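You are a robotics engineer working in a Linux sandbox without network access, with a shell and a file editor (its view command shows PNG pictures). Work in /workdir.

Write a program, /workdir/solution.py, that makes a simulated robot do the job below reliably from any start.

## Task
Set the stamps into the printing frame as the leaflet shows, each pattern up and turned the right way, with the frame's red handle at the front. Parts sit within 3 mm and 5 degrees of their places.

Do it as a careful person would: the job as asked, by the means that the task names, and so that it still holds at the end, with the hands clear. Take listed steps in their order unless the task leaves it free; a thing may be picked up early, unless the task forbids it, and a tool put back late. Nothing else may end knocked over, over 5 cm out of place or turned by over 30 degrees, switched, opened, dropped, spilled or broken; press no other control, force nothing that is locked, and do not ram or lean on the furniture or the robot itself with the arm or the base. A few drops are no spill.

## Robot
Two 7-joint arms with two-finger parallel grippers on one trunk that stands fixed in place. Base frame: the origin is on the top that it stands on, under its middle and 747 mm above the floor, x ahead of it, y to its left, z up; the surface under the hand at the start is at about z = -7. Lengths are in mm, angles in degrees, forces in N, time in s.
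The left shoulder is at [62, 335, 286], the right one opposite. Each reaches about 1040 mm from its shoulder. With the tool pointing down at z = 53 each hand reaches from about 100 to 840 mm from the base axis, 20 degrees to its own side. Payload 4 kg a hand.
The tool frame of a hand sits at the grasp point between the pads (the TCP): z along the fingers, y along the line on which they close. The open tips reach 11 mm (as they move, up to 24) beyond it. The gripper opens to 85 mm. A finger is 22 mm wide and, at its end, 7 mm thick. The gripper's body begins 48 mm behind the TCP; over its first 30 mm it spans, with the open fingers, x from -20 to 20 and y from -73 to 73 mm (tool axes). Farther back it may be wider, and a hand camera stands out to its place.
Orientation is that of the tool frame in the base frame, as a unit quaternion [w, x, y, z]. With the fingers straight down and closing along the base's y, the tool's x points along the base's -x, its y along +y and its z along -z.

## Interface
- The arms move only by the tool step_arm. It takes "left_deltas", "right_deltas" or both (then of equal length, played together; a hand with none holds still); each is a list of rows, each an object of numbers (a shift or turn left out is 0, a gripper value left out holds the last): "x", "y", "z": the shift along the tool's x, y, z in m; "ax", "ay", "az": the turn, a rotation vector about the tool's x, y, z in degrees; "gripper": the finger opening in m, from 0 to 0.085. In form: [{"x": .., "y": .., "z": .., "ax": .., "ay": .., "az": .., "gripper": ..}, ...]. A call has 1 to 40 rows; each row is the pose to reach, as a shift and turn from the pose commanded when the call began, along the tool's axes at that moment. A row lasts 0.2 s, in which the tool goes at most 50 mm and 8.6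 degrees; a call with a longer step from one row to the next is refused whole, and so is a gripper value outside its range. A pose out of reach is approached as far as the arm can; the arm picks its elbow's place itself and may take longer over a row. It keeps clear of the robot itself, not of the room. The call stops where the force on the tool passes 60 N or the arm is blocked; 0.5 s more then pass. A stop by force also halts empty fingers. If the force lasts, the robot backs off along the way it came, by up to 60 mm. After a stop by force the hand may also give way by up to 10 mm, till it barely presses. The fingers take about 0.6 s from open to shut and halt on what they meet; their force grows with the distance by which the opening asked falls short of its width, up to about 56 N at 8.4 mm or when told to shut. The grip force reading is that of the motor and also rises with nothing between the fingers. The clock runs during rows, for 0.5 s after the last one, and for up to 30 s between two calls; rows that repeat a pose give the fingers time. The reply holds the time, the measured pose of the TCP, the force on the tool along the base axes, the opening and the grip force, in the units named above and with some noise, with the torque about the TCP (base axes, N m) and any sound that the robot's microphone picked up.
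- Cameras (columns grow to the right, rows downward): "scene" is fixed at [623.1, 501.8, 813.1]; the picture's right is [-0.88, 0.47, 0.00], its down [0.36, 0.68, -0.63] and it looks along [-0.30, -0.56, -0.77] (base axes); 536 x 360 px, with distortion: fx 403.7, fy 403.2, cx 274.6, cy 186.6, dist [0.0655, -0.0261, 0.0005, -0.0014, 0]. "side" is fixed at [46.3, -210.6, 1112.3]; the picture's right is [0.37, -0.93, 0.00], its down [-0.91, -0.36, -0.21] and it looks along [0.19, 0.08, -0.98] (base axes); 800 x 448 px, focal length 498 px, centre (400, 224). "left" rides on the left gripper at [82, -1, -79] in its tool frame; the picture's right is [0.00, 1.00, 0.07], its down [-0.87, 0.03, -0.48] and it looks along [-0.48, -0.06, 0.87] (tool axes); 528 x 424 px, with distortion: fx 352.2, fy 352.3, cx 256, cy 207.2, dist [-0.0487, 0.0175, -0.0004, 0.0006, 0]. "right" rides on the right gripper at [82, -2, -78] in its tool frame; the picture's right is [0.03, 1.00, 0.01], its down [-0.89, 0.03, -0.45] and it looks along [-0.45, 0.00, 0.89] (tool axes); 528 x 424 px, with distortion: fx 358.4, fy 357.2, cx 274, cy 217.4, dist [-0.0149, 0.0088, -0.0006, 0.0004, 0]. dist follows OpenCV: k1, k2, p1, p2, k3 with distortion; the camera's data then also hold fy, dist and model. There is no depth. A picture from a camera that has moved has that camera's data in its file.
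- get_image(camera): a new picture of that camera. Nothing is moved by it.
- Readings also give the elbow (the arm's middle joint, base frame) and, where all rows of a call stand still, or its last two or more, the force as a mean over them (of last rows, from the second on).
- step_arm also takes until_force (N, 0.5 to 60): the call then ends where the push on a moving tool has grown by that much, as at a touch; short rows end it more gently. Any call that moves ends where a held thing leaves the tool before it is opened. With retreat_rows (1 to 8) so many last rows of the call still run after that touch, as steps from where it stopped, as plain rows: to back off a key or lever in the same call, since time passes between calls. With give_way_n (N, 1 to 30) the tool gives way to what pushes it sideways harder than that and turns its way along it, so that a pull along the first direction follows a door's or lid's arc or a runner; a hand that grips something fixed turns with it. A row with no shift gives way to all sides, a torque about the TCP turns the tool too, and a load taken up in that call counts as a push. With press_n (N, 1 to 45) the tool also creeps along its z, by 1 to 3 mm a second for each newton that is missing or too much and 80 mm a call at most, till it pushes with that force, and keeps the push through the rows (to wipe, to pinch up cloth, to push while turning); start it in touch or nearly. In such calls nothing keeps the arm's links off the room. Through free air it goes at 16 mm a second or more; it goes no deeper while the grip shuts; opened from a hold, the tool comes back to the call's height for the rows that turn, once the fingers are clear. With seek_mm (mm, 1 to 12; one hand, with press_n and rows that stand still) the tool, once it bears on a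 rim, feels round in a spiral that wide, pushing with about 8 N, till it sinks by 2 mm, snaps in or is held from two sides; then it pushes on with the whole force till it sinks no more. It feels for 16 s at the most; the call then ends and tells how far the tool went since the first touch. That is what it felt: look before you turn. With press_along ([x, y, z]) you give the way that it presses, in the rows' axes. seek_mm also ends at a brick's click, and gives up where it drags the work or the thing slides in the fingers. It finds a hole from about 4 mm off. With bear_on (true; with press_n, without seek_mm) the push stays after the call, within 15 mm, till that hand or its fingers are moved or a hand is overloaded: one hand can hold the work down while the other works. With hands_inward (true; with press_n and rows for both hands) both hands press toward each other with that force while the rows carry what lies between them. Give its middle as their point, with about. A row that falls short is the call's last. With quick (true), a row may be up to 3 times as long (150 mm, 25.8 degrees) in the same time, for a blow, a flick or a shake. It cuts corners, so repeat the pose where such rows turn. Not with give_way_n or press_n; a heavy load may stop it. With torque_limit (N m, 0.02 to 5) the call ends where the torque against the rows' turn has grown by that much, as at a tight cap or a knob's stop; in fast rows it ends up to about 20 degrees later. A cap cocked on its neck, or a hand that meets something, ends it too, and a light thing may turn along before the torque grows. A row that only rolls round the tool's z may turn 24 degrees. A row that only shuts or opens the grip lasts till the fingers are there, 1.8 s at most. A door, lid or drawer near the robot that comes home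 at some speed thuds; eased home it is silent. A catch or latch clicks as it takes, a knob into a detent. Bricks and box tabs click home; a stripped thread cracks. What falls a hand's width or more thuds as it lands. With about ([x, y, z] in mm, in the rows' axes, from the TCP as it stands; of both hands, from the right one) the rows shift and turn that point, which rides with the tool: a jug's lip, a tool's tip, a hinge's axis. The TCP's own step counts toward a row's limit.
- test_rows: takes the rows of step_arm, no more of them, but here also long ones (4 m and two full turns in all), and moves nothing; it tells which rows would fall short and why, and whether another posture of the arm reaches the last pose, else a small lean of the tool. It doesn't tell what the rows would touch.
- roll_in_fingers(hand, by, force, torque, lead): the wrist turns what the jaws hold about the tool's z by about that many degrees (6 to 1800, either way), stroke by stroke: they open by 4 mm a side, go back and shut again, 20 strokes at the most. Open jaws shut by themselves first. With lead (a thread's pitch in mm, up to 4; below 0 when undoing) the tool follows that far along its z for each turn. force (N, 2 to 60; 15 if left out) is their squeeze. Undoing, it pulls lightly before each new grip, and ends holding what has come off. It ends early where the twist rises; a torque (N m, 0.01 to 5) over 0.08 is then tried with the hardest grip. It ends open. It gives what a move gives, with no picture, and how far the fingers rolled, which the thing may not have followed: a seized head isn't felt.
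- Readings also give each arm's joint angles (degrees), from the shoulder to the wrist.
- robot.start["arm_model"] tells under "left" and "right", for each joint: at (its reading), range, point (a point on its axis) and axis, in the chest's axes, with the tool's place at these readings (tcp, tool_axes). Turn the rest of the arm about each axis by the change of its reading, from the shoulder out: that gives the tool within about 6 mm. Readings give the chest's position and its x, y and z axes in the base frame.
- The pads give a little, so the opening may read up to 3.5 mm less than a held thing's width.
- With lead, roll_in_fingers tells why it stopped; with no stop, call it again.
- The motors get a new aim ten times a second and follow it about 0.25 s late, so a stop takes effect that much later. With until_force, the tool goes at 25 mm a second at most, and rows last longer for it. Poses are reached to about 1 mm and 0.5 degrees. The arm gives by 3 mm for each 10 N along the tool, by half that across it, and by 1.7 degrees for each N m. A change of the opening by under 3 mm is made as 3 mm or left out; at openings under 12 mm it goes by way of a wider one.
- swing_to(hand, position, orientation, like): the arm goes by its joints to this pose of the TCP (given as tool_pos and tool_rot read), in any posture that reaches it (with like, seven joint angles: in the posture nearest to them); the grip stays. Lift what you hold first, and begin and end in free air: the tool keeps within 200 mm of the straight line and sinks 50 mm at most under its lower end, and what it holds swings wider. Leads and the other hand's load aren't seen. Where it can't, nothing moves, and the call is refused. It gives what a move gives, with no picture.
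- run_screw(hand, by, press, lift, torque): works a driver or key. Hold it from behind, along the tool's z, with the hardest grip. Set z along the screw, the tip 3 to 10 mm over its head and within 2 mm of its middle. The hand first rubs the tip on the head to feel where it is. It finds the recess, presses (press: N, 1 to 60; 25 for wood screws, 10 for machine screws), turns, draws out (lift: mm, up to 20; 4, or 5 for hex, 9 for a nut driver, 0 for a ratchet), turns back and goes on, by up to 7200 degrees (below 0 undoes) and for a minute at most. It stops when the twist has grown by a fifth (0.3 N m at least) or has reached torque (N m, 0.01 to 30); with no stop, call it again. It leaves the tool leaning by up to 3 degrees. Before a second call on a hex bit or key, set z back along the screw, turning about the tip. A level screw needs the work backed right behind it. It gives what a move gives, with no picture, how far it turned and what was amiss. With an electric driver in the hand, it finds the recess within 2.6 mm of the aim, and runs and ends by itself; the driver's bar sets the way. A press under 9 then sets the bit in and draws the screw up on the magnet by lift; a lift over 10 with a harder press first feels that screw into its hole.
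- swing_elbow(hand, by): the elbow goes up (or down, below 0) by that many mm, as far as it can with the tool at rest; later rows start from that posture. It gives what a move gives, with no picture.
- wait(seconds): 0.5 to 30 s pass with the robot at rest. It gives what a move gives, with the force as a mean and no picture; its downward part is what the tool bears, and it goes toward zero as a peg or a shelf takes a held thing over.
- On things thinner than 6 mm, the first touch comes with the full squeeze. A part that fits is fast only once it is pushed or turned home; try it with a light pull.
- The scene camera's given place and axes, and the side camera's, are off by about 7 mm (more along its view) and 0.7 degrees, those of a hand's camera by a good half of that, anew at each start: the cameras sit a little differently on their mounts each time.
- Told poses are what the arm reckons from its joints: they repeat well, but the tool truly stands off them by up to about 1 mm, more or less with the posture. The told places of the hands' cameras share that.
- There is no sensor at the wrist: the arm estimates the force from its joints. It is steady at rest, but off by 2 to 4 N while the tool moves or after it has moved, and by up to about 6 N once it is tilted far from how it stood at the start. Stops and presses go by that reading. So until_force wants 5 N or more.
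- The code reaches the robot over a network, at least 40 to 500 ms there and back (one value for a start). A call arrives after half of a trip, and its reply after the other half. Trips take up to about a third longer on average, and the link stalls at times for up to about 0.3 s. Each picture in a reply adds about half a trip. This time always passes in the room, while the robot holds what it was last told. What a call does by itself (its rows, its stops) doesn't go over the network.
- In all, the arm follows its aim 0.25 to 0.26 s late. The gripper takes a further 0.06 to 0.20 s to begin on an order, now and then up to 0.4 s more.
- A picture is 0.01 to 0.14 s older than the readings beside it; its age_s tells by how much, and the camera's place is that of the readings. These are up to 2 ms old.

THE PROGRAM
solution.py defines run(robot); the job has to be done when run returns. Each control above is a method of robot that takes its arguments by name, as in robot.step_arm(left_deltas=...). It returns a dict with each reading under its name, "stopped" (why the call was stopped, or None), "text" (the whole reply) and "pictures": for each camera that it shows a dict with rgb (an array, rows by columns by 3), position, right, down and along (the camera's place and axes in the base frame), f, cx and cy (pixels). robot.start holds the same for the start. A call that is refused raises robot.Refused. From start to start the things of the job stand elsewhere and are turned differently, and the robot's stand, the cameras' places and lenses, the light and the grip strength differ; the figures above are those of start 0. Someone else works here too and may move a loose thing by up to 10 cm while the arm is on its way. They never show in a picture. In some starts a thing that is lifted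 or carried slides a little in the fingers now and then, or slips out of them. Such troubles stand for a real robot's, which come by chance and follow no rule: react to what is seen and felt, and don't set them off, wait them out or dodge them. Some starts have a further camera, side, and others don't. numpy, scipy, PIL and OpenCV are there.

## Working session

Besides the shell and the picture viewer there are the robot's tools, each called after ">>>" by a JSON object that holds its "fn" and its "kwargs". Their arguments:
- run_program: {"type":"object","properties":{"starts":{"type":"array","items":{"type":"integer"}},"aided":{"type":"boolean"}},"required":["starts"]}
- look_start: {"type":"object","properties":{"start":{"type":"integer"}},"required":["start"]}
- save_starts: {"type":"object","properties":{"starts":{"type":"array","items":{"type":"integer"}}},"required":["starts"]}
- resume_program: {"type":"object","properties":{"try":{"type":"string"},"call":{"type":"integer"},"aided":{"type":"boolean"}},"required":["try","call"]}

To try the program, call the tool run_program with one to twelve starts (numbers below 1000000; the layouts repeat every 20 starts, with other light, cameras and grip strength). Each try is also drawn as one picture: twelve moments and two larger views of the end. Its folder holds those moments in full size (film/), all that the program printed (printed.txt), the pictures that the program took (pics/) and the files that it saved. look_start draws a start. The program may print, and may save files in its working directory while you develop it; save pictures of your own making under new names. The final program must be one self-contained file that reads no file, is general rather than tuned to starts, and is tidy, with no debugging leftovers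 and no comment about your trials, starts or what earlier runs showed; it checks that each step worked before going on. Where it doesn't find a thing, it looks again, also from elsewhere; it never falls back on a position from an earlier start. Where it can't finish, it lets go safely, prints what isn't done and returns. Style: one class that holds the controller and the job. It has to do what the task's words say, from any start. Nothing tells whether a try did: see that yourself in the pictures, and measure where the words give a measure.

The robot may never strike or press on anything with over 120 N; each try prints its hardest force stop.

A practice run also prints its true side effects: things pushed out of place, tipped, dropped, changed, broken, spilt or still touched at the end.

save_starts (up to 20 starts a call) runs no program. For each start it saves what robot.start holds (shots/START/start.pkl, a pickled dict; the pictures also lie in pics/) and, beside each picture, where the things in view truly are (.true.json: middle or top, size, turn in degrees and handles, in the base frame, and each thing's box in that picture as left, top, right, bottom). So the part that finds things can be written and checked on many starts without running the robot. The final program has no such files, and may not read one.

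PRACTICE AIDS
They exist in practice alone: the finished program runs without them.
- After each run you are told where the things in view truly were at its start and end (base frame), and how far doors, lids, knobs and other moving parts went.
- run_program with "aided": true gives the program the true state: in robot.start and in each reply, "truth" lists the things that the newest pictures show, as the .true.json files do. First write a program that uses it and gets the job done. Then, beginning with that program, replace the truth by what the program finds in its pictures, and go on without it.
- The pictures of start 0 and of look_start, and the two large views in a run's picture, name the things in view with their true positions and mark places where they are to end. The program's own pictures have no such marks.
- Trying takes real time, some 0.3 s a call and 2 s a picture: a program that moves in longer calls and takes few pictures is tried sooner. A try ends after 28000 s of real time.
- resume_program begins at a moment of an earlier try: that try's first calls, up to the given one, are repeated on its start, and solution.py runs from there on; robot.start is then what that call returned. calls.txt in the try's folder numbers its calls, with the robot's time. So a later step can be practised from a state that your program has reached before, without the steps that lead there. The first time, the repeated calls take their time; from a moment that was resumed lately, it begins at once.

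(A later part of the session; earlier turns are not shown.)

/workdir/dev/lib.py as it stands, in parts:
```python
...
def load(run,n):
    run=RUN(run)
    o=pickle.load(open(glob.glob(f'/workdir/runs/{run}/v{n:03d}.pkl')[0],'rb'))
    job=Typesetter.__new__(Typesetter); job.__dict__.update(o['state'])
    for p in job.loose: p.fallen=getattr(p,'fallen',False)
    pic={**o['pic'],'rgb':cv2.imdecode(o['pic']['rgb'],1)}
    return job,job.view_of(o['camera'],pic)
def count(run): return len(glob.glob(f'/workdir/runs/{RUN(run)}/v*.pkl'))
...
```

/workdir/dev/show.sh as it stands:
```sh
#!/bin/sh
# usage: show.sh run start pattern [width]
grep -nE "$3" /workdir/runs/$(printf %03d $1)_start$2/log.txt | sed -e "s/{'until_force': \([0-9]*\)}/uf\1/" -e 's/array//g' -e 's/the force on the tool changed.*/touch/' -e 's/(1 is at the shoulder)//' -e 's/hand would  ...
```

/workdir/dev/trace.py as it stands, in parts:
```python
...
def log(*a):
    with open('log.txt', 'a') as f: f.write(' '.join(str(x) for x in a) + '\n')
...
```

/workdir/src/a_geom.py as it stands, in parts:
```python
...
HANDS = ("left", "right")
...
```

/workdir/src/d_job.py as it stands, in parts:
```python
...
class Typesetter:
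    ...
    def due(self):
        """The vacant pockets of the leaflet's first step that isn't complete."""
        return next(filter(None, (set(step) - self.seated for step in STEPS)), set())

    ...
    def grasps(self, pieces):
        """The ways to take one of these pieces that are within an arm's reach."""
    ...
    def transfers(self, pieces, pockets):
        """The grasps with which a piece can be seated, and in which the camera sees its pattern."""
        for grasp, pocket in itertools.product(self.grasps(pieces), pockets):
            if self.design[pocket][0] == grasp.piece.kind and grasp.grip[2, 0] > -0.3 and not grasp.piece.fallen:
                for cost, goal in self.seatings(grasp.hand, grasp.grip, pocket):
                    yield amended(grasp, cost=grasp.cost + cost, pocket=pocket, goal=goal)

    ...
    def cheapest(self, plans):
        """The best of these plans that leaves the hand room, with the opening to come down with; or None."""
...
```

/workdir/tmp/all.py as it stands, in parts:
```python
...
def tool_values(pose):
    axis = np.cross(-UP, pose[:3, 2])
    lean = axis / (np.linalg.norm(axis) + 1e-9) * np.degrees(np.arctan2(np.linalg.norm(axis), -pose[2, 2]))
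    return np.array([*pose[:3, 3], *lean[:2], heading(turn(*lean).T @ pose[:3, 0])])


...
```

```bash
cd /workdir && dev/show.sh 30 50 '^[A-Z]|^insert|^pick| plan|NOROUTE|SLID' 150 | tail -75
```

```text
248:insert 7 held False
252: plan bar (253.0 184.3 -5.5 | 54.2 t0) right pocket 8 cost 4 spare 16 (0.0 0.0 33.0 | 0.0 t0) 0.6s
255: plan bar (253.3 184.0 -5.6 | 54.3 t0) right pocket 8 cost -14 spare 16 (0.0 0.0 33.0 | 0.0 t0) 0.6s
260:pick bar
266:WAYIN
271:insert 8 held False
275: plan bar (160.7 126.9 -5.2 | 101.3 t0) right pocket 6 cost 5 spare 16 (0.0 0.0 33.0 | 0.0 t0) 0.4s
278: plan bar (151.0 124.8 -5.8 | 100.8 t0) right pocket 6 cost -14 spare 16 (0.0 0.0 33.0 | 0.0 t0) 0.4s
283:pick bar
288:WAYIN
293:insert 6 held False
297: plan cross (149.4 -252.6 -5.2 | 65.3 t0) left pocket 9 cost 34 spare 16 (0.0 0.0 33.0 | 90.0 t0) 0.3s
302: NOROUTE left (149.4 -252.6 83.9 | 155.3 t0) 2.0s
303: plan cross (149.4 -252.6 -5.2 | 65.3 t0) left pocket 9 cost 34 spare 16 (0.0 0.0 33.0 | -90.0 t0) 0.2s
305: NOROUTE left (149.4 -252.6 83.9 | -24.7 t0) 0.6s
306: plan cross (227.6 -356.6 -5.2 | 70.3 t0) left pocket 9 cost 43 spare 16 (0.0 0.0 33.0 | 90.0 t0) 0.2s
311: NOROUTE left (227.6 -356.6 83.9 | 160.3 t0) 5.2s
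312: plan cross (227.6 -356.6 -5.2 | 70.3 t0) left pocket 9 cost 43 spare 16 (0.0 0.0 33.0 | -90.0 t0) 0.2s
316: plan cross (228.4 -356.4 -5.3 | 70.4 t0) left pocket 9 cost -5 spare 16 (0.0 0.0 33.0 | -90.0 t0) 0.2s
321:pick cross
324: NOROUTE left (348.7 -70.1 84.7 | -89.0 t0) 4.5s
325:DROPPED cross (322.2 -131.0 85.0 | -74.5 t1)
326:INSERTFAIL 9 held False
327:SEARCH {'cross': 1}
343: plan cross (320.0 -180.0 -5.2 | 26.9 t0) left pocket 5 cost 3 spare 16 (0.0 0.0 33.0 | -90.0 t0) 0.3s
346: plan cross (320.4 -180.3 -5.3 | 26.9 t0) left pocket 5 cost -14 spare 16 (0.0 0.0 33.0 | -90.0 t0) 0.3s
351:pick cross
356:WAYIN
361:insert 5 held False
365: plan cross (149.9 -251.5 -5.2 | 65.2 t0) left pocket 9 cost 22 spare 16 (-0.0 -3.6 34.6 | 90.0 t12) 0.1s
368: plan cross (150.1 -252.4 -5.3 | 65.1 t0) left pocket 9 cost 3 spare 16 (-0.0 -3.6 34.6 | 90.0 t12) 0.1s
373:pick cross
379:WAYIN
384:insert 9 held False
388: plan chevron (202.4 -280.4 -5.3 | 33.3 t0) left pocket 11 cost 6 spare 16 (0.0 0.0 33.0 | -90.0 t0) 0.3s
391: plan chevron (202.7 -280.2 -5.3 | 33.3 t0) left pocket 11 cost -14 spare 16 (0.0 0.0 33.0 | -90.0 t0) 0.3s
396:pick chevron
401:WAYIN
406:insert 11 held False
410: plan diamond (114.5 -157.2 -5.2 | 80.2 t0) left pocket 12 cost 9 spare 16 (0.0 0.0 33.0 | 180.0 t0) 0.3s
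413: plan diamond (113.9 -157.7 -5.4 | 80.5 t0) left pocket 12 cost -11 spare 16 (0.0 0.0 33.0 | 180.0 t0) 0.5s
418:pick diamond
423:WAYIN
428:insert 12 held False
432: plan chevron (220.7 -181.2 -5.4 | -164.5 t0) left pocket 13 cost 20 spare 16 (0.0 0.0 33.0 | 90.0 t0) 0.3s
435: plan chevron (221.2 -180.5 -5.3 | -164.3 t0) left pocket 13 cost 1 spare 16 (0.0 0.0 33.0 | 90.0 t0) 0.2s
440:pick chevron
447:WAYIN
452:insert 13 held False
456: plan bar (125.1 65.3 -5.2 | 153.6 t0) right pocket 14 cost 53 spare 16 (-0.0 -3.6 34.6 | -90.0 t12) 0.8s
463: plan bar (124.7 65.5 -5.3 | 153.6 t0) right pocket 10 cost 10 spare 16 (-0.0 -3.6 34.6 | -90.0 t12) 0.2s
468:pick bar
473:WAYIN
478:insert 10 held False
482: plan bar (138.5 257.8 -5.2 | 142.0 t0) right pocket 14 cost 83 spare 10 (0.0 12.9 35.1 | -90.0 t24) 0.7s
487: NOROUTE right (119.0 232.8 86.0 | 52.0 t24) 1.2s
488: plan bar (138.5 257.8 -5.2 | 142.0 t0) left pocket 14 cost 105 spare 10 (-0.0 -11.7 33.3 | 90.0 t45) 0.8s
493: NOROUTE left (165.8 292.8 84.5 | -128.0 t45) 1.6s
494: plan bar (138.5 257.8 -5.2 | 142.0 t0) left pocket 14 cost 167 spare 10 (-0.0 -23.7 33.3 | 90.0 t45) 0.9s
500: plan bar (138.7 257.9 -5.5 | 142.2 t0) left pocket 14 cost 133 spare 10 (-0.0 -23.7 33.3 | 90.0 t45) 0.8s
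505:pick bar
511:INSERTFAIL 14 held True
512:ASIDE
518: NOROUTE left (269.4 -139.8 84.1 | -44.0 t46) 4.4s
524: NOROUTE left (262.8 -157.6 84.1 | 1.0 t46) 1.7s
530: NOROUTE left (312.4 -155.6 84.1 | -179.0 t46) 1.8s
536: NOROUTE left (294.4 -139.8 84.1 | -44.0 t46) 1.6s
542: NOROUTE left (287.8 -157.6 84.1 | 1.0 t46) 1.7s
548: NOROUTE left (337.4 -155.6 84.1 | -179.0 t46) 1.7s
554: NOROUTE left (244.4 -139.8 84.1 | -44.0 t46) 1.8s
560: NOROUTE left (287.4 -155.6 84.1 | -179.0 t46) 1.7s
566: NOROUTE left (312.8 -157.6 84.1 | 1.0 t46) 1.6s
572: NOROUTE left (212.4 -105.6 84.1 | -179.0 t46) 1.8s
578: NOROUTE left (236.6 -131.8 84.1 | -89.0 t46) 1.5s
584: NOROUTE left (219.4 -139.8 84.1 | -44.0 t46) 1.6s
```

```bash
cd /workdir && dev/show.sh 30 50 '.' 260 | sed -n '482,531p;584,620p'
```

```text
482: plan bar (138.5 257.8 -5.2 | 142.0 t0) right pocket 14 cost 83 spare 10 (0.0 12.9 35.1 | -90.0 t24) 0.7s
483: UNREACH right 9 (130.6 247.6 29.8 | 52.0 t24) right (row 8: the arm would meet the robot's body; short by 17.0 mm and 4.0 degrees; another posture of the arm reaches the last pose)
484: UNREACH right 9 (130.6 247.6 29.8 | 52.0 t24) right (row 8: the arm would meet the robot's body; short by 17.0 mm and 3.0 degrees; another posture of the arm reaches the last pose)
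485: UNREACH right 16 (130.6 247.6 29.8 | 52.0 t24) right (row 14: the arm would meet the robot's body; short by 10.0 mm and 0.0 degrees; another posture of the arm reaches the last pose)
486: UNREACH right 16 (130.6 247.6 29.8 | 52.0 t24) right (row 14: the arm would meet the robot's body; short by 11.0 mm and 0.0 degrees; another posture of the arm reaches the last pose)
487: NOROUTE right (119.0 232.8 86.0 | 52.0 t24) 1.2s
488: plan bar (138.5 257.8 -5.2 | 142.0 t0) left pocket 14 cost 105 spare 10 (-0.0 -11.7 33.3 | 90.0 t45) 0.8s
489: play #350 t=507 r 11 (187.7 -262.9 251.0 | 16.1 t6) e [-0.6 -0.2 -1.3 0.3 -0.3 -0.1] F [1.3, 2.2, 1.3] gap 41.1 j7 -52.2 
490: play #351 t=510 r 11 (85.4 -619.0 415.8 | -58.8 t0) e [1.9 2.0 4.2 -0.5 0.1 0.2] F [0.8, 0.6, 0.9] gap 41.1 j7 -29.9 
491: elbow t=512 [-144. 417. 644.] [ -3. 315. 702.] j7 -100.6 
492: UNREACH left 49 (145.7 267.1 28.1 | -128.0 t45) left (row 25: the arm would meet the robot's body; short by 29.0 mm and 0.0 degrees; no clear posture reaches the last pose from here; it do
493: NOROUTE left (165.8 292.8 84.5 | -128.0 t45) 1.6s
494: plan bar (138.5 257.8 -5.2 | 142.0 t0) left pocket 14 cost 167 spare 10 (-0.0 -23.7 33.3 | 90.0 t45) 0.9s
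495: play #355 t=517 l 15 (116.2 509.8 304.7 | 72.4 t15) e [-0.1 -0.6 -0.9 0.0 -0.2 -0.1] F [2.0, 2.7, 2.0] gap 45.2 j7 -23.6 
496: play #356 t=521 l 15 (145.7 402.5 190.8 | -32.5 t31) e [-0.2 0.4 0.4 0.0 0.2 -0.3] F [-0.2, 0.5, 1.9] gap 45.2 j7 35.3 
497: elbow t=523 [-18. 566. 626.] [ 65. 426. 696.] j7 69.0 
498: play #358 t=526 l 14 (173.2 302.3 84.5 | -128.0 t45) e [0.4 -1.0 0.7 -0.6 0.0 0.1] F [1.0, 0.4, 1.8] gap 45.2 j7 110.8 
499: look 63 left #359
500: plan bar (138.7 257.9 -5.5 | 142.2 t0) left pocket 14 cost 133 spare 10 (-0.0 -23.7 33.3 | 90.0 t45) 0.8s
501: play #360 t=529 l 3 (153.3 276.7 45.7 | -127.8 t45) e [0.0 0.5 0.2 0.3 -0.1 -0.0] F [1.7, -1.7, -0.2] gap 45.2 j7 103.7 
502: play #361 t=531 l 4 (153.3 276.7 27.8 | -127.8 t45) e [-0.5 0.3 -0.6 0.4 -0.1 0.1] F [1.1, -0.3, 0.1] gap 45.2 j7 102.4 uf12 
503: play #362 t=532 l 2 (152.8 277.0 27.2 | -127.6 t45) e [0.0 0.0 0.0 -0.3 0.4 0.0] F [1.0, -0.5, 0.0] gap 36.0 j7 102.7 
504: play #363 t=534 l 4 (173.4 302.7 84.5 | -127.8 t45) e [-0.0 0.3 0.4 0.1 -0.4 -0.0] F [1.5, 1.0, 0.2] gap 36.0 j7 110.1 
505:pick bar
506: elbow t=537 [162. 681. 494.] [260. 501. 614.] j7 169.1 
507: play #366 t=545 l 16 (291.8 -47.1 85.1 | -89.0 t45) e [-0.4 -0.6 0.3 -0.1 0.3 0.0] F [0.0, -0.5, 1.4] gap 36.0 j7 -34.7 
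508: look 64 left #367
509: grip q 0.98 l 0.96 [-0.5 0.7 0.6 -0.7 -0.1 0.3]
510: frame q 0.87 n 168 [-1.1 0.5 0.2 0.3 -0.0 0.0]
511:INSERTFAIL 14 held True
512:ASIDE
513: elbow t=550 [458. 399. 169.] [404. 362. 527.] j7 -104.7 
514: UNREACH left 10 (269.4 -139.8 27.1 | -44.0 t46) left (row 3: joint 1 at its end ; short by 10.0 mm and 5.0 degrees; another posture of the arm re
515: UNREACH left 11 (269.4 -139.8 27.1 | -44.0 t46) left (row 2: joint 1 at its end ; short by 7.0 mm and 1.0 degrees; another posture of the 
516: UNREACH left 11 (269.4 -139.8 27.1 | -44.0 t46) left (row 4: joint 1 at its end ; short by 6.0 mm and 2.0 degrees; another posture of the arm re
517: UNREACH left 18 (269.4 -139.8 27.1 | -44.0 t46) left (row 5: joint 1 at its end ; short by 4.0 mm and 2.0 degrees; anot
518: NOROUTE left (269.4 -139.8 84.1 | -44.0 t46) 4.4s
519: elbow t=551 [404. 362. 527.] [404. 362. 526.] j7 -104.6 
520: UNREACH left 17 (262.8 -157.6 27.1 | 1.0 t46) left (row 3: joint 1 at its end ; short by 5.0 mm and 4.0 degrees; an
521: UNREACH left 17 (262.8 -157.6 27.1 | 1.0 t46) left (row 3: joint 1 at its end ; short by 18.0 mm and 7.0 degrees; a
522: UNREACH left 23 (262.8 -157.6 27.1 | 1.0 t46) left (row 5: joint 1, 4 at its end ; short by 1.0 m
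523: UNREACH left 24 (262.8 -157.6 27.1 | 1.0 t46) left (row 6: joint 1 at its end ; short by 1.0 mm 
524: NOROUTE left (262.8 -157.6 84.1 | 1.0 t46) 1.7s
525: elbow t=553 [404. 362. 526.] [404. 362. 526.] j7 -104.6 
526: UNREACH left 17 (312.4 -155.6 27.1 | -179.0 t46) left (row 7: joint 1 at its end ; short by 4.0 mm and 3.0 degrees; another postur
527: UNREACH left 17 (312.4 -155.6 27.1 | -179.0 t46) left (row 5: joint 1 at its end ; short by 10.0 mm and 4.0 degrees; another
528: UNREACH left 23 (312.4 -155.6 27.1 | -179.0 t46) left (row 14: joint 1 at its end ; short by 9.0 mm and 6.0 degrees; another postur
529: UNREACH left 17 (312.4 -155.6 27.1 | -179.0 t46) left (row 8: joint 1 at its end ; short by 10.0 mm and 6.0 degrees; another posture 
530: NOROUTE left (312.4 -155.6 84.1 | -179.0 t46) 1.8s
531: elbow t=554 [404. 362. 526.] [404. 362. 526.] j7 -104.6 
584: NOROUTE left (219.4 -139.8 84.1 | -44.0 t46) 1.6s
585: play #428 t=569 l 17 (291.8 -47.1 5.0 | -88.8 t45) e [0.0 -0.6 45.4 0.0 0.1 0.0] F [0.8, -1.7, 1.2] gap 36.0 j7 -88.1 uf10 stopped in row 10 (left hand): touch
586: play #429 t=570 l 2 (291.8 -47.7 50.4 | -88.7 t45) e [0.9 0.8 0.2 0.0 0.0 0.0] F [1.0, -1.7, 0.9] gap 41.5 j7 -88.0 
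587: play #430 t=571 l 2 (291.8 -47.7 85.4 | -88.7 t45) e [-0.2 0.1 0.1 0.1 -0.0 0.1] F [1.5, -0.8, 0.3] gap 41.5 j7 -82.5 
588: elbow t=573 [425. 388. 487.] [398. 354. 535.] j7 -110.7 
589: elbow t=574 [398. 354. 535.] [398. 354. 535.] j7 -110.7 
590: play #434 t=578 l 12 (188.4 285.5 300.6 | -27.2 t23) e [-1.5 -0.4 -0.6 -0.2 -0.5 0.1] F [2.4, -0.8, 0.7] gap 41.5 j7 -153.5 
591: elbow t=580 [-121. 452. 645.] [-105. 318. 673.] j7 -128.4 
592: play #436 t=584 l 12 (85.4 618.8 415.8 | 30.8 t0) e [0.4 -1.0 1.0 0.1 0.0 0.0] F [-0.6, -1.0, 0.8] gap 41.5 j7 -117.1 
```

View /workdir/runs/030_start50/film.png

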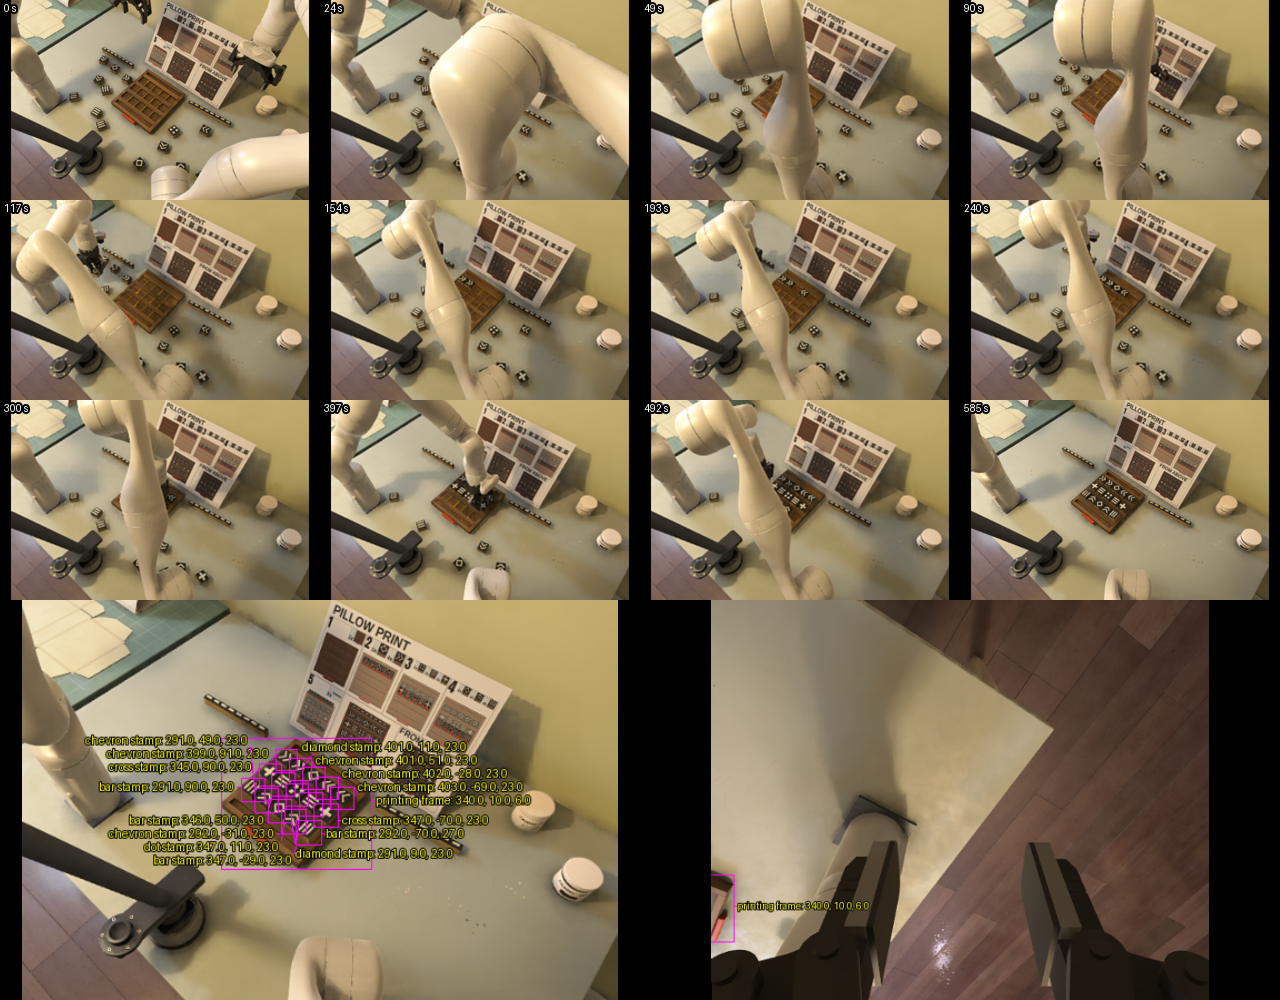

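```bash
cd /workdir/dev && cat > t45.py <<'EOF'
from lib import *
d=pickle.load(open('/workdir/shots/0/start.pkl','rb'))
for h in HANDS: print(h,d['arm_model'][h]['range'])
for n in range(44,65):
    job,v=load('30.50',n); print(n,v.hand,job.readings[v.hand+'_joint angles'],job.readings[v.hand+'_elbow'])
job,v=load('30.50',62); job.seated.add(10)
def show(p): print(p and (p.hand,p.pocket,round(p.cost),p.opening-p.width,tool_values(p.at)))
for i in range(6):
    w=list(filter(job.is_due,job.loose))
    a=job.cheapest(job.transfers(w,job.due())); b=job.cheapest(job.grasps(w)); show(a); show(b); job.refused.append((b.hand,b.hover))
EOF
OMP_NUM_THREADS=1 python t45.py; cd ../runs; cat 02[0-3]_start*/log.txt 030_start*/log.txt | awk '/^ plan/{p=$0} /^pick /{print p}' | grep -v 'pocket None' | sed -E 's/.*cost (-?[0-9]+).* t([0-9]+)\) .*/\1 \2/' | python -c "
import sys,numpy as np,collections
A=np.loadtxt(sys.stdin); print(len(A),np.percentile(A[:,0],[50,90,97,99,100]),collections.Counter(A[:,1].tolist())); print(A[A[:,0]>45].tolist())"
```

```text
left [[-175.0, 175.0], [-126.0, 126.0], [-175.0, 175.0], [2.0, 145.0], [-175.0, 175.0], [-117.0, 117.0], [-175.0, 175.0]]
right [[-175.0, 175.0], [-126.0, 126.0], [-175.0, 175.0], [2.0, 145.0], [-175.0, 175.0], [-117.0, 117.0], [-175.0, 175.0]]
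44 left [11.4, 22.8, -52.2, 116.1, 20.0, 24.0, 6.3] [217.1, 306.0, 675.8]
45 left [48.8, 51.3, -27.5, 74.9, 24.3, 59.7, -16.6] [280.1, 88.0, 550.9]
46 left [12.4, 34.6, -37.9, 116.8, 32.8, 39.3, 17.6] [292.0, 286.1, 634.0]
47 left [12.4, 34.9, -38.7, 117.2, 34.3, 39.3, 15.7] [293.1, 285.8, 633.0]
48 left [54.3, 70.0, -62.8, 56.6, 45.9, 83.1, 103.3] [297.1, 16.0, 435.0]
49 left [54.8, 34.8, 8.9, 105.9, -24.4, 32.9, 60.6] [203.0, 136.0, 631.0]
50 left [58.0, 34.7, 13.0, 106.5, -28.3, 33.3, 63.8] [192.1, 129.1, 631.2]
51 left [90.2, 56.9, 31.6, 61.7, -28.0, 68.5, -4.0] [65.1, -24.0, 513.0]
52 left [66.5, 28.5, 22.4, 120.8, -19.8, 34.1, 58.5] [146.0, 146.2, 654.0]
53 left [65.3, 27.8, 19.7, 120.2, -15.9, 34.1, 54.5] [147.9, 152.0, 657.1]
54 left [94.3, 39.6, 17.1, 95.4, -14.9, 47.2, 28.9] [44.9, 59.8, 609.2]
55 left [68.3, 30.9, 19.9, 114.5, -16.9, 37.2, 50.9] [146.1, 130.0, 646.0]
56 left [68.1, 30.8, 19.4, 114.2, -15.8, 37.7, 50.3] [146.8, 130.0, 646.1]
57 left [85.9, 45.2, 23.3, 85.2, -20.0, 54.1, 17.6] [87.1, 30.9, 581.0]
58 left [85.0, 38.4, 42.2, 108.8, -35.4, 46.7, -114.6] [90.2, 66.9, 612.9]
59 left [85.3, 37.9, 42.3, 109.5, -35.7, 45.9, -114.4] [88.0, 70.1, 614.9]
60 right [-86.7, -40.6, -150.8, 97.8, -22.8, 59.9, 9.1] [27.0, -55.2, 602.9]
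61 right [-101.4, -47.1, -150.6, 84.2, -16.5, 63.7, 43.7] [105.0, -22.0, 570.1]
62 right [-99.0, -48.0, -146.6, 84.2, -19.2, 64.4, 46.0] [92.9, -15.9, 564.9]
63 left [104.4, -61.4, 116.8, 138.2, 29.8, 53.0, 110.8] [164.9, 682.0, 491.9]
64 left [168.7, -107.0, 72.1, 139.8, 113.5, 77.1, -34.7] [457.9, 398.9, 168.9]
('right', 14, 83, np.float64(10.0), array([130.56, 247.63,  29.84,  18.92, -14.77,  52.03]))
('right', None, 28, np.float64(16.0), array([141.34, 255.64,  29.34,   7.38,   9.46, -37.97]))
('right', 14, 83, np.float64(10.0), array([130.56, 247.63,  29.84,  18.92, -14.77,  52.03]))
('right', None, 39, np.float64(16.0), array([146.15, 251.88,  29.34,  21.53,  27.59, 142.03]))
('right', 14, 83, np.float64(10.0), array([130.56, 247.63,  29.84,  18.92, -14.77,  52.03]))
('right', None, 49, np.float64(16.0), array([147.78, 250.61,  28.1 ,  27.69,  35.47, 142.03]))
('right', 14, 83, np.float64(10.0), array([130.56, 247.63,  29.84,  18.92, -14.77,  52.03]))
('right', None, 52, np.float64(16.0), array([144.  , 253.56,  29.84,  14.77,  18.92, -37.97]))
('right', 14, 83, np.float64(10.0), array([130.56, 247.63,  29.84,  18.92, -14.77,  52.03]))
('right', None, 73, np.float64(6.0), array([147.98, 250.45,  27.76,   0.  ,  -0.  , -37.97]))
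('right', 14, 83, np.float64(10.0), array([130.56, 247.63,  29.84,  18.92, -14.77,  52.03]))
('right', None, 74, np.float64(16.0), array([146.15, 251.88,  29.34,  21.53,  27.59, -37.97]))
538 [-12.    10.    19.    45.67 133.  ] Counter({0.0: 447, 12.0: 74, 24.0: 8, 35.0: 7, 45.0: 2})
[[90.0, 35.0], [133.0, 35.0], [76.0, 24.0], [58.0, 24.0], [133.0, 45.0], [49.0, 35.0]]
```

```bash
cd /workdir/dev && cat > t46.py <<'EOF'
from lib import *
import os
for d in sorted(glob.glob('/workdir/runs/022_*')+glob.glob('/workdir/runs/030_*')+sum([glob.glob(f'/workdir/runs/{int(a):03d}_*') for a in sys.argv[1:]],[]))[-20 if len(sys.argv)<2 else 20:]:
    s=''
    for f in sorted(glob.glob(d+'/v*.pkl')):
        o=pickle.load(open(f,'rb')); h=o['camera']
        if h not in HANDS: continue
        j=o['state']['readings'][h+'_joint angles']; s+=h[0].upper() if abs(j[2])>110 else '.' if h=='left' else ','
    L=open(d+'/log.txt').read()
    print(d[-12:].rjust(12),s,L.count('UNREACH'),'j1',L.count('joint 1'),'j3',L.count('joint 3'))
d=pickle.load(open('/workdir/shots/0/start.pkl','rb')); print(np.array(d['arm_model']['left']['point']),np.linalg.norm(np.diff(d['arm_model']['left']['point'],axis=0),axis=1))
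EOF
OMP_NUM_THREADS=1 python t46.py; dev=..; ../dev/show.sh 30 45 'UNREACH' 140 | awk 'NR%9==1'
```

```text
/022_start23 ....,,,,RRR..RRRRRRRRRRRRRR..............................RRRRRRRRRRRRRRRR 10 j1 1 j3 0
/022_start25 LLLL,,,,,LLLLLLLLLLLLLLL,,,,,,,,,,,,,,,,,,LLLLLLLLL,,,,,,LLLLLLLLLL 0 j1 0 j3 0
/022_start26 .....,,,,,,,,,,,,,,,,,,,,...............................,,,,,,,,,,,,,,, 2 j1 0 j3 0
/022_start27 ....,,,,,,,,,,,,,,,,,,,,,,,........................,,,,,,............. 2 j1 0 j3 0
/022_start28 ....,,,RR.....LLLLLLLLLLLLLLLLLLLLLLLLLLLLLRRRRRRRRRRRRLLL,,LLL,,,LLLL 4 j1 0 j3 0
/022_start29 ....,,,,,....,,,,,,,,,,,,,,,,,,,,,,,,,,,,............RRRRRRRRRRRRR 4 j1 0 j3 0
/022_start30 ....,,,,,,,,,RRRRRRRRRRRRR..............................RRRRRRRRRRR 5 j1 0 j3 1
/022_start31 .....,,,,,.................................,,,,,,,,,,,,,,,,,,,,,,,,,, 0 j1 0 j3 0
/022_start32 ....,,,,,,,,,,,,,,,,,,,,,,,,,,,,,,,,,,,,,,,,,,,,,,,,,,,............. 1 j1 0 j3 0
/022_start34 .....,,,,,,,.L.LLLLLLLLLLLLLLLLLLLLLLLLLLL,,,,,,,,,LLLLLLLLLLLLLLLL 6 j1 0 j3 0
0_start10019 ....,,,,,.............................,,,,,,,,,,,,,,,....,,,,,,,,,, 0 j1 0 j3 0
0_start12008 ....,,,,,.................................,,,,,,,,,,,,...,,,,......,,,,,,, 2 j1 0 j3 0
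/030_start43 ....,,,,,,,...........................,,,...,,,,,,,,,,,...RRRRRRRRRRRRRRR 13 j1 0 j3 0
/030_start45 L..,,,,,....,,,,,,,,,,,,,,,,,,,,,,,,,,,,,,,,,...............,,,,,,,,,, 136 j1 136 j3 0
/030_start46 ....,,,,,,,,,,,,,,,,,,,,,,LLLLLLLLLLLLLLLLLLLLLLLLLLL.LL,,,,,,,,,, 2 j1 0 j3 0
/030_start49 ....RRRRR....RRRRRRRRRRRRRRRRRRRRRRRRRRRR............RRRRRRRRRRRRR 4 j1 0 j3 0
/030_start50 ....RR,RRRRRRRRRRRRRRRRRRRRRRRRRRRRRRRRRRR.................RRRL. 59 j1 48 j3 0
/030_start51 ....,,,,,....,,,,,,,,,,,,,,,,,,,,,,,,,,,,,,,,,,,,,,LLLLLL,,,,,,,,,, 0 j1 0 j3 0
/030_start52 ....,,,,,,,,,RRRRRRRRRRRRRRRRRRRRRRRRRRRRRRRRRRRRR,................ 4 j1 3 j3 0
/030_start54 ....,,,,,,,...............................,,,,,,,,,................ 2 j1 0 j3 0
[[  60.   330.  -128.3]
 [  62.5  334.8    0. ]
 [ 108.5  318.   204.7]
 [ 147.3  290.8  409.8]
 [ 292.3  146.7  368.5]
 [ 368.1   75.7  347.4]
 [ 368.4   75.6  179.9]] [128.41 210.48 210.5  208.56 105.98 167.5 ]
4: UNREACH left 38 (352.5 -22.9 269.3 | 80.0 t0) left (row 34: joint 1 at its end ; short by 10.0 mm and 6.0 degrees; another posture of the
19: UNREACH left 16 (278.0 -40.5 126.8 | -20.0 t15) left (row 4: joint 1 at its end ; short by 12.0 mm and 5.0 degrees; another 
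30: UNREACH left 16 (308.2 -57.7 135.6 | 0.0 t0) left (row 11: joint 1 at its end ; short by 10.0 mm and 5.0 degrees; another posture of the
41: UNREACH left 20 (257.8 -57.7 113.4 | 0.0 t28) left (row 4: joint 1, 7 at its end ; short by 34.0 mm and 0.
53: UNREACH left 12 (328.0 -57.7 137.3 | 0.0 t10) left (row 5: joint 1 at its end ; short by 14.0 mm and 7.0 degrees; another posture of the
64: UNREACH left 10 (314.1 -63.5 135.6 | 20.0 t0) left (row 2: joint 1 at its end ; short by 8.0 mm and 2.0 degrees; another posture of the 
75: UNREACH left 22 (303.9 -41.9 135.6 | -40.0 t0) left (row 16: joint 1 at its end ; short by 3.0 mm and 2.0 degrees; another posture of th
86: UNREACH left 12 (357.4 -57.7 133.4 | 0.0 t25) left (row 4: joint 1 at its end ; short by 6.0 mm and 3.0 degrees; another posture of the 
98: UNREACH left 15 (350.9 -67.0 133.4 | -20.0 t25) left (row 4: joint 1 at its end ; short by 6.0 mm and 4.0 degrees; another postu
109: UNREACH left 18 (319.0 -54.7 137.3 | -40.0 t10) left (row 3: joint 1 at its end ; short by 3.0 mm and 2.0 degrees
125: UNREACH left 16 (327.4 -30.1 137.3 | -180.0 t10) left (row 12: joint 1 at its end ; short by 9.0 mm and 6.0 degrees; another posture of
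136: UNREACH left 19 (297.9 -30.1 133.4 | -180.0 t25) left (row 5: joint 1 at its end ; short by 1.0 mm and 4.0 degrees; 
148: UNREACH left 15 (350.7 -37.6 135.6 | 160.0 t0) left (row 7: joint 1 at its end ; short by 11.0 mm and 7.0 degrees; another posture of t
159: UNREACH left 16 (332.1 -30.8 137.3 | 160.0 t10) left (row 4: joint 1 at its end ; short by 6.0 mm and 3.0 degrees; another p
170: UNREACH left 19 (304.4 -20.8 133.4 | 160.0 t25) left (row 15: joint 1 at its end ; short by 10.0 mm and 7.0 degrees; another posture of
181: UNREACH left 13 (318.6 -33.5 137.3 | -140.0 t10) left (row 5: joint 1 at its end ; short by 1.0 mm and 8.0 degrees; another posture of 
```

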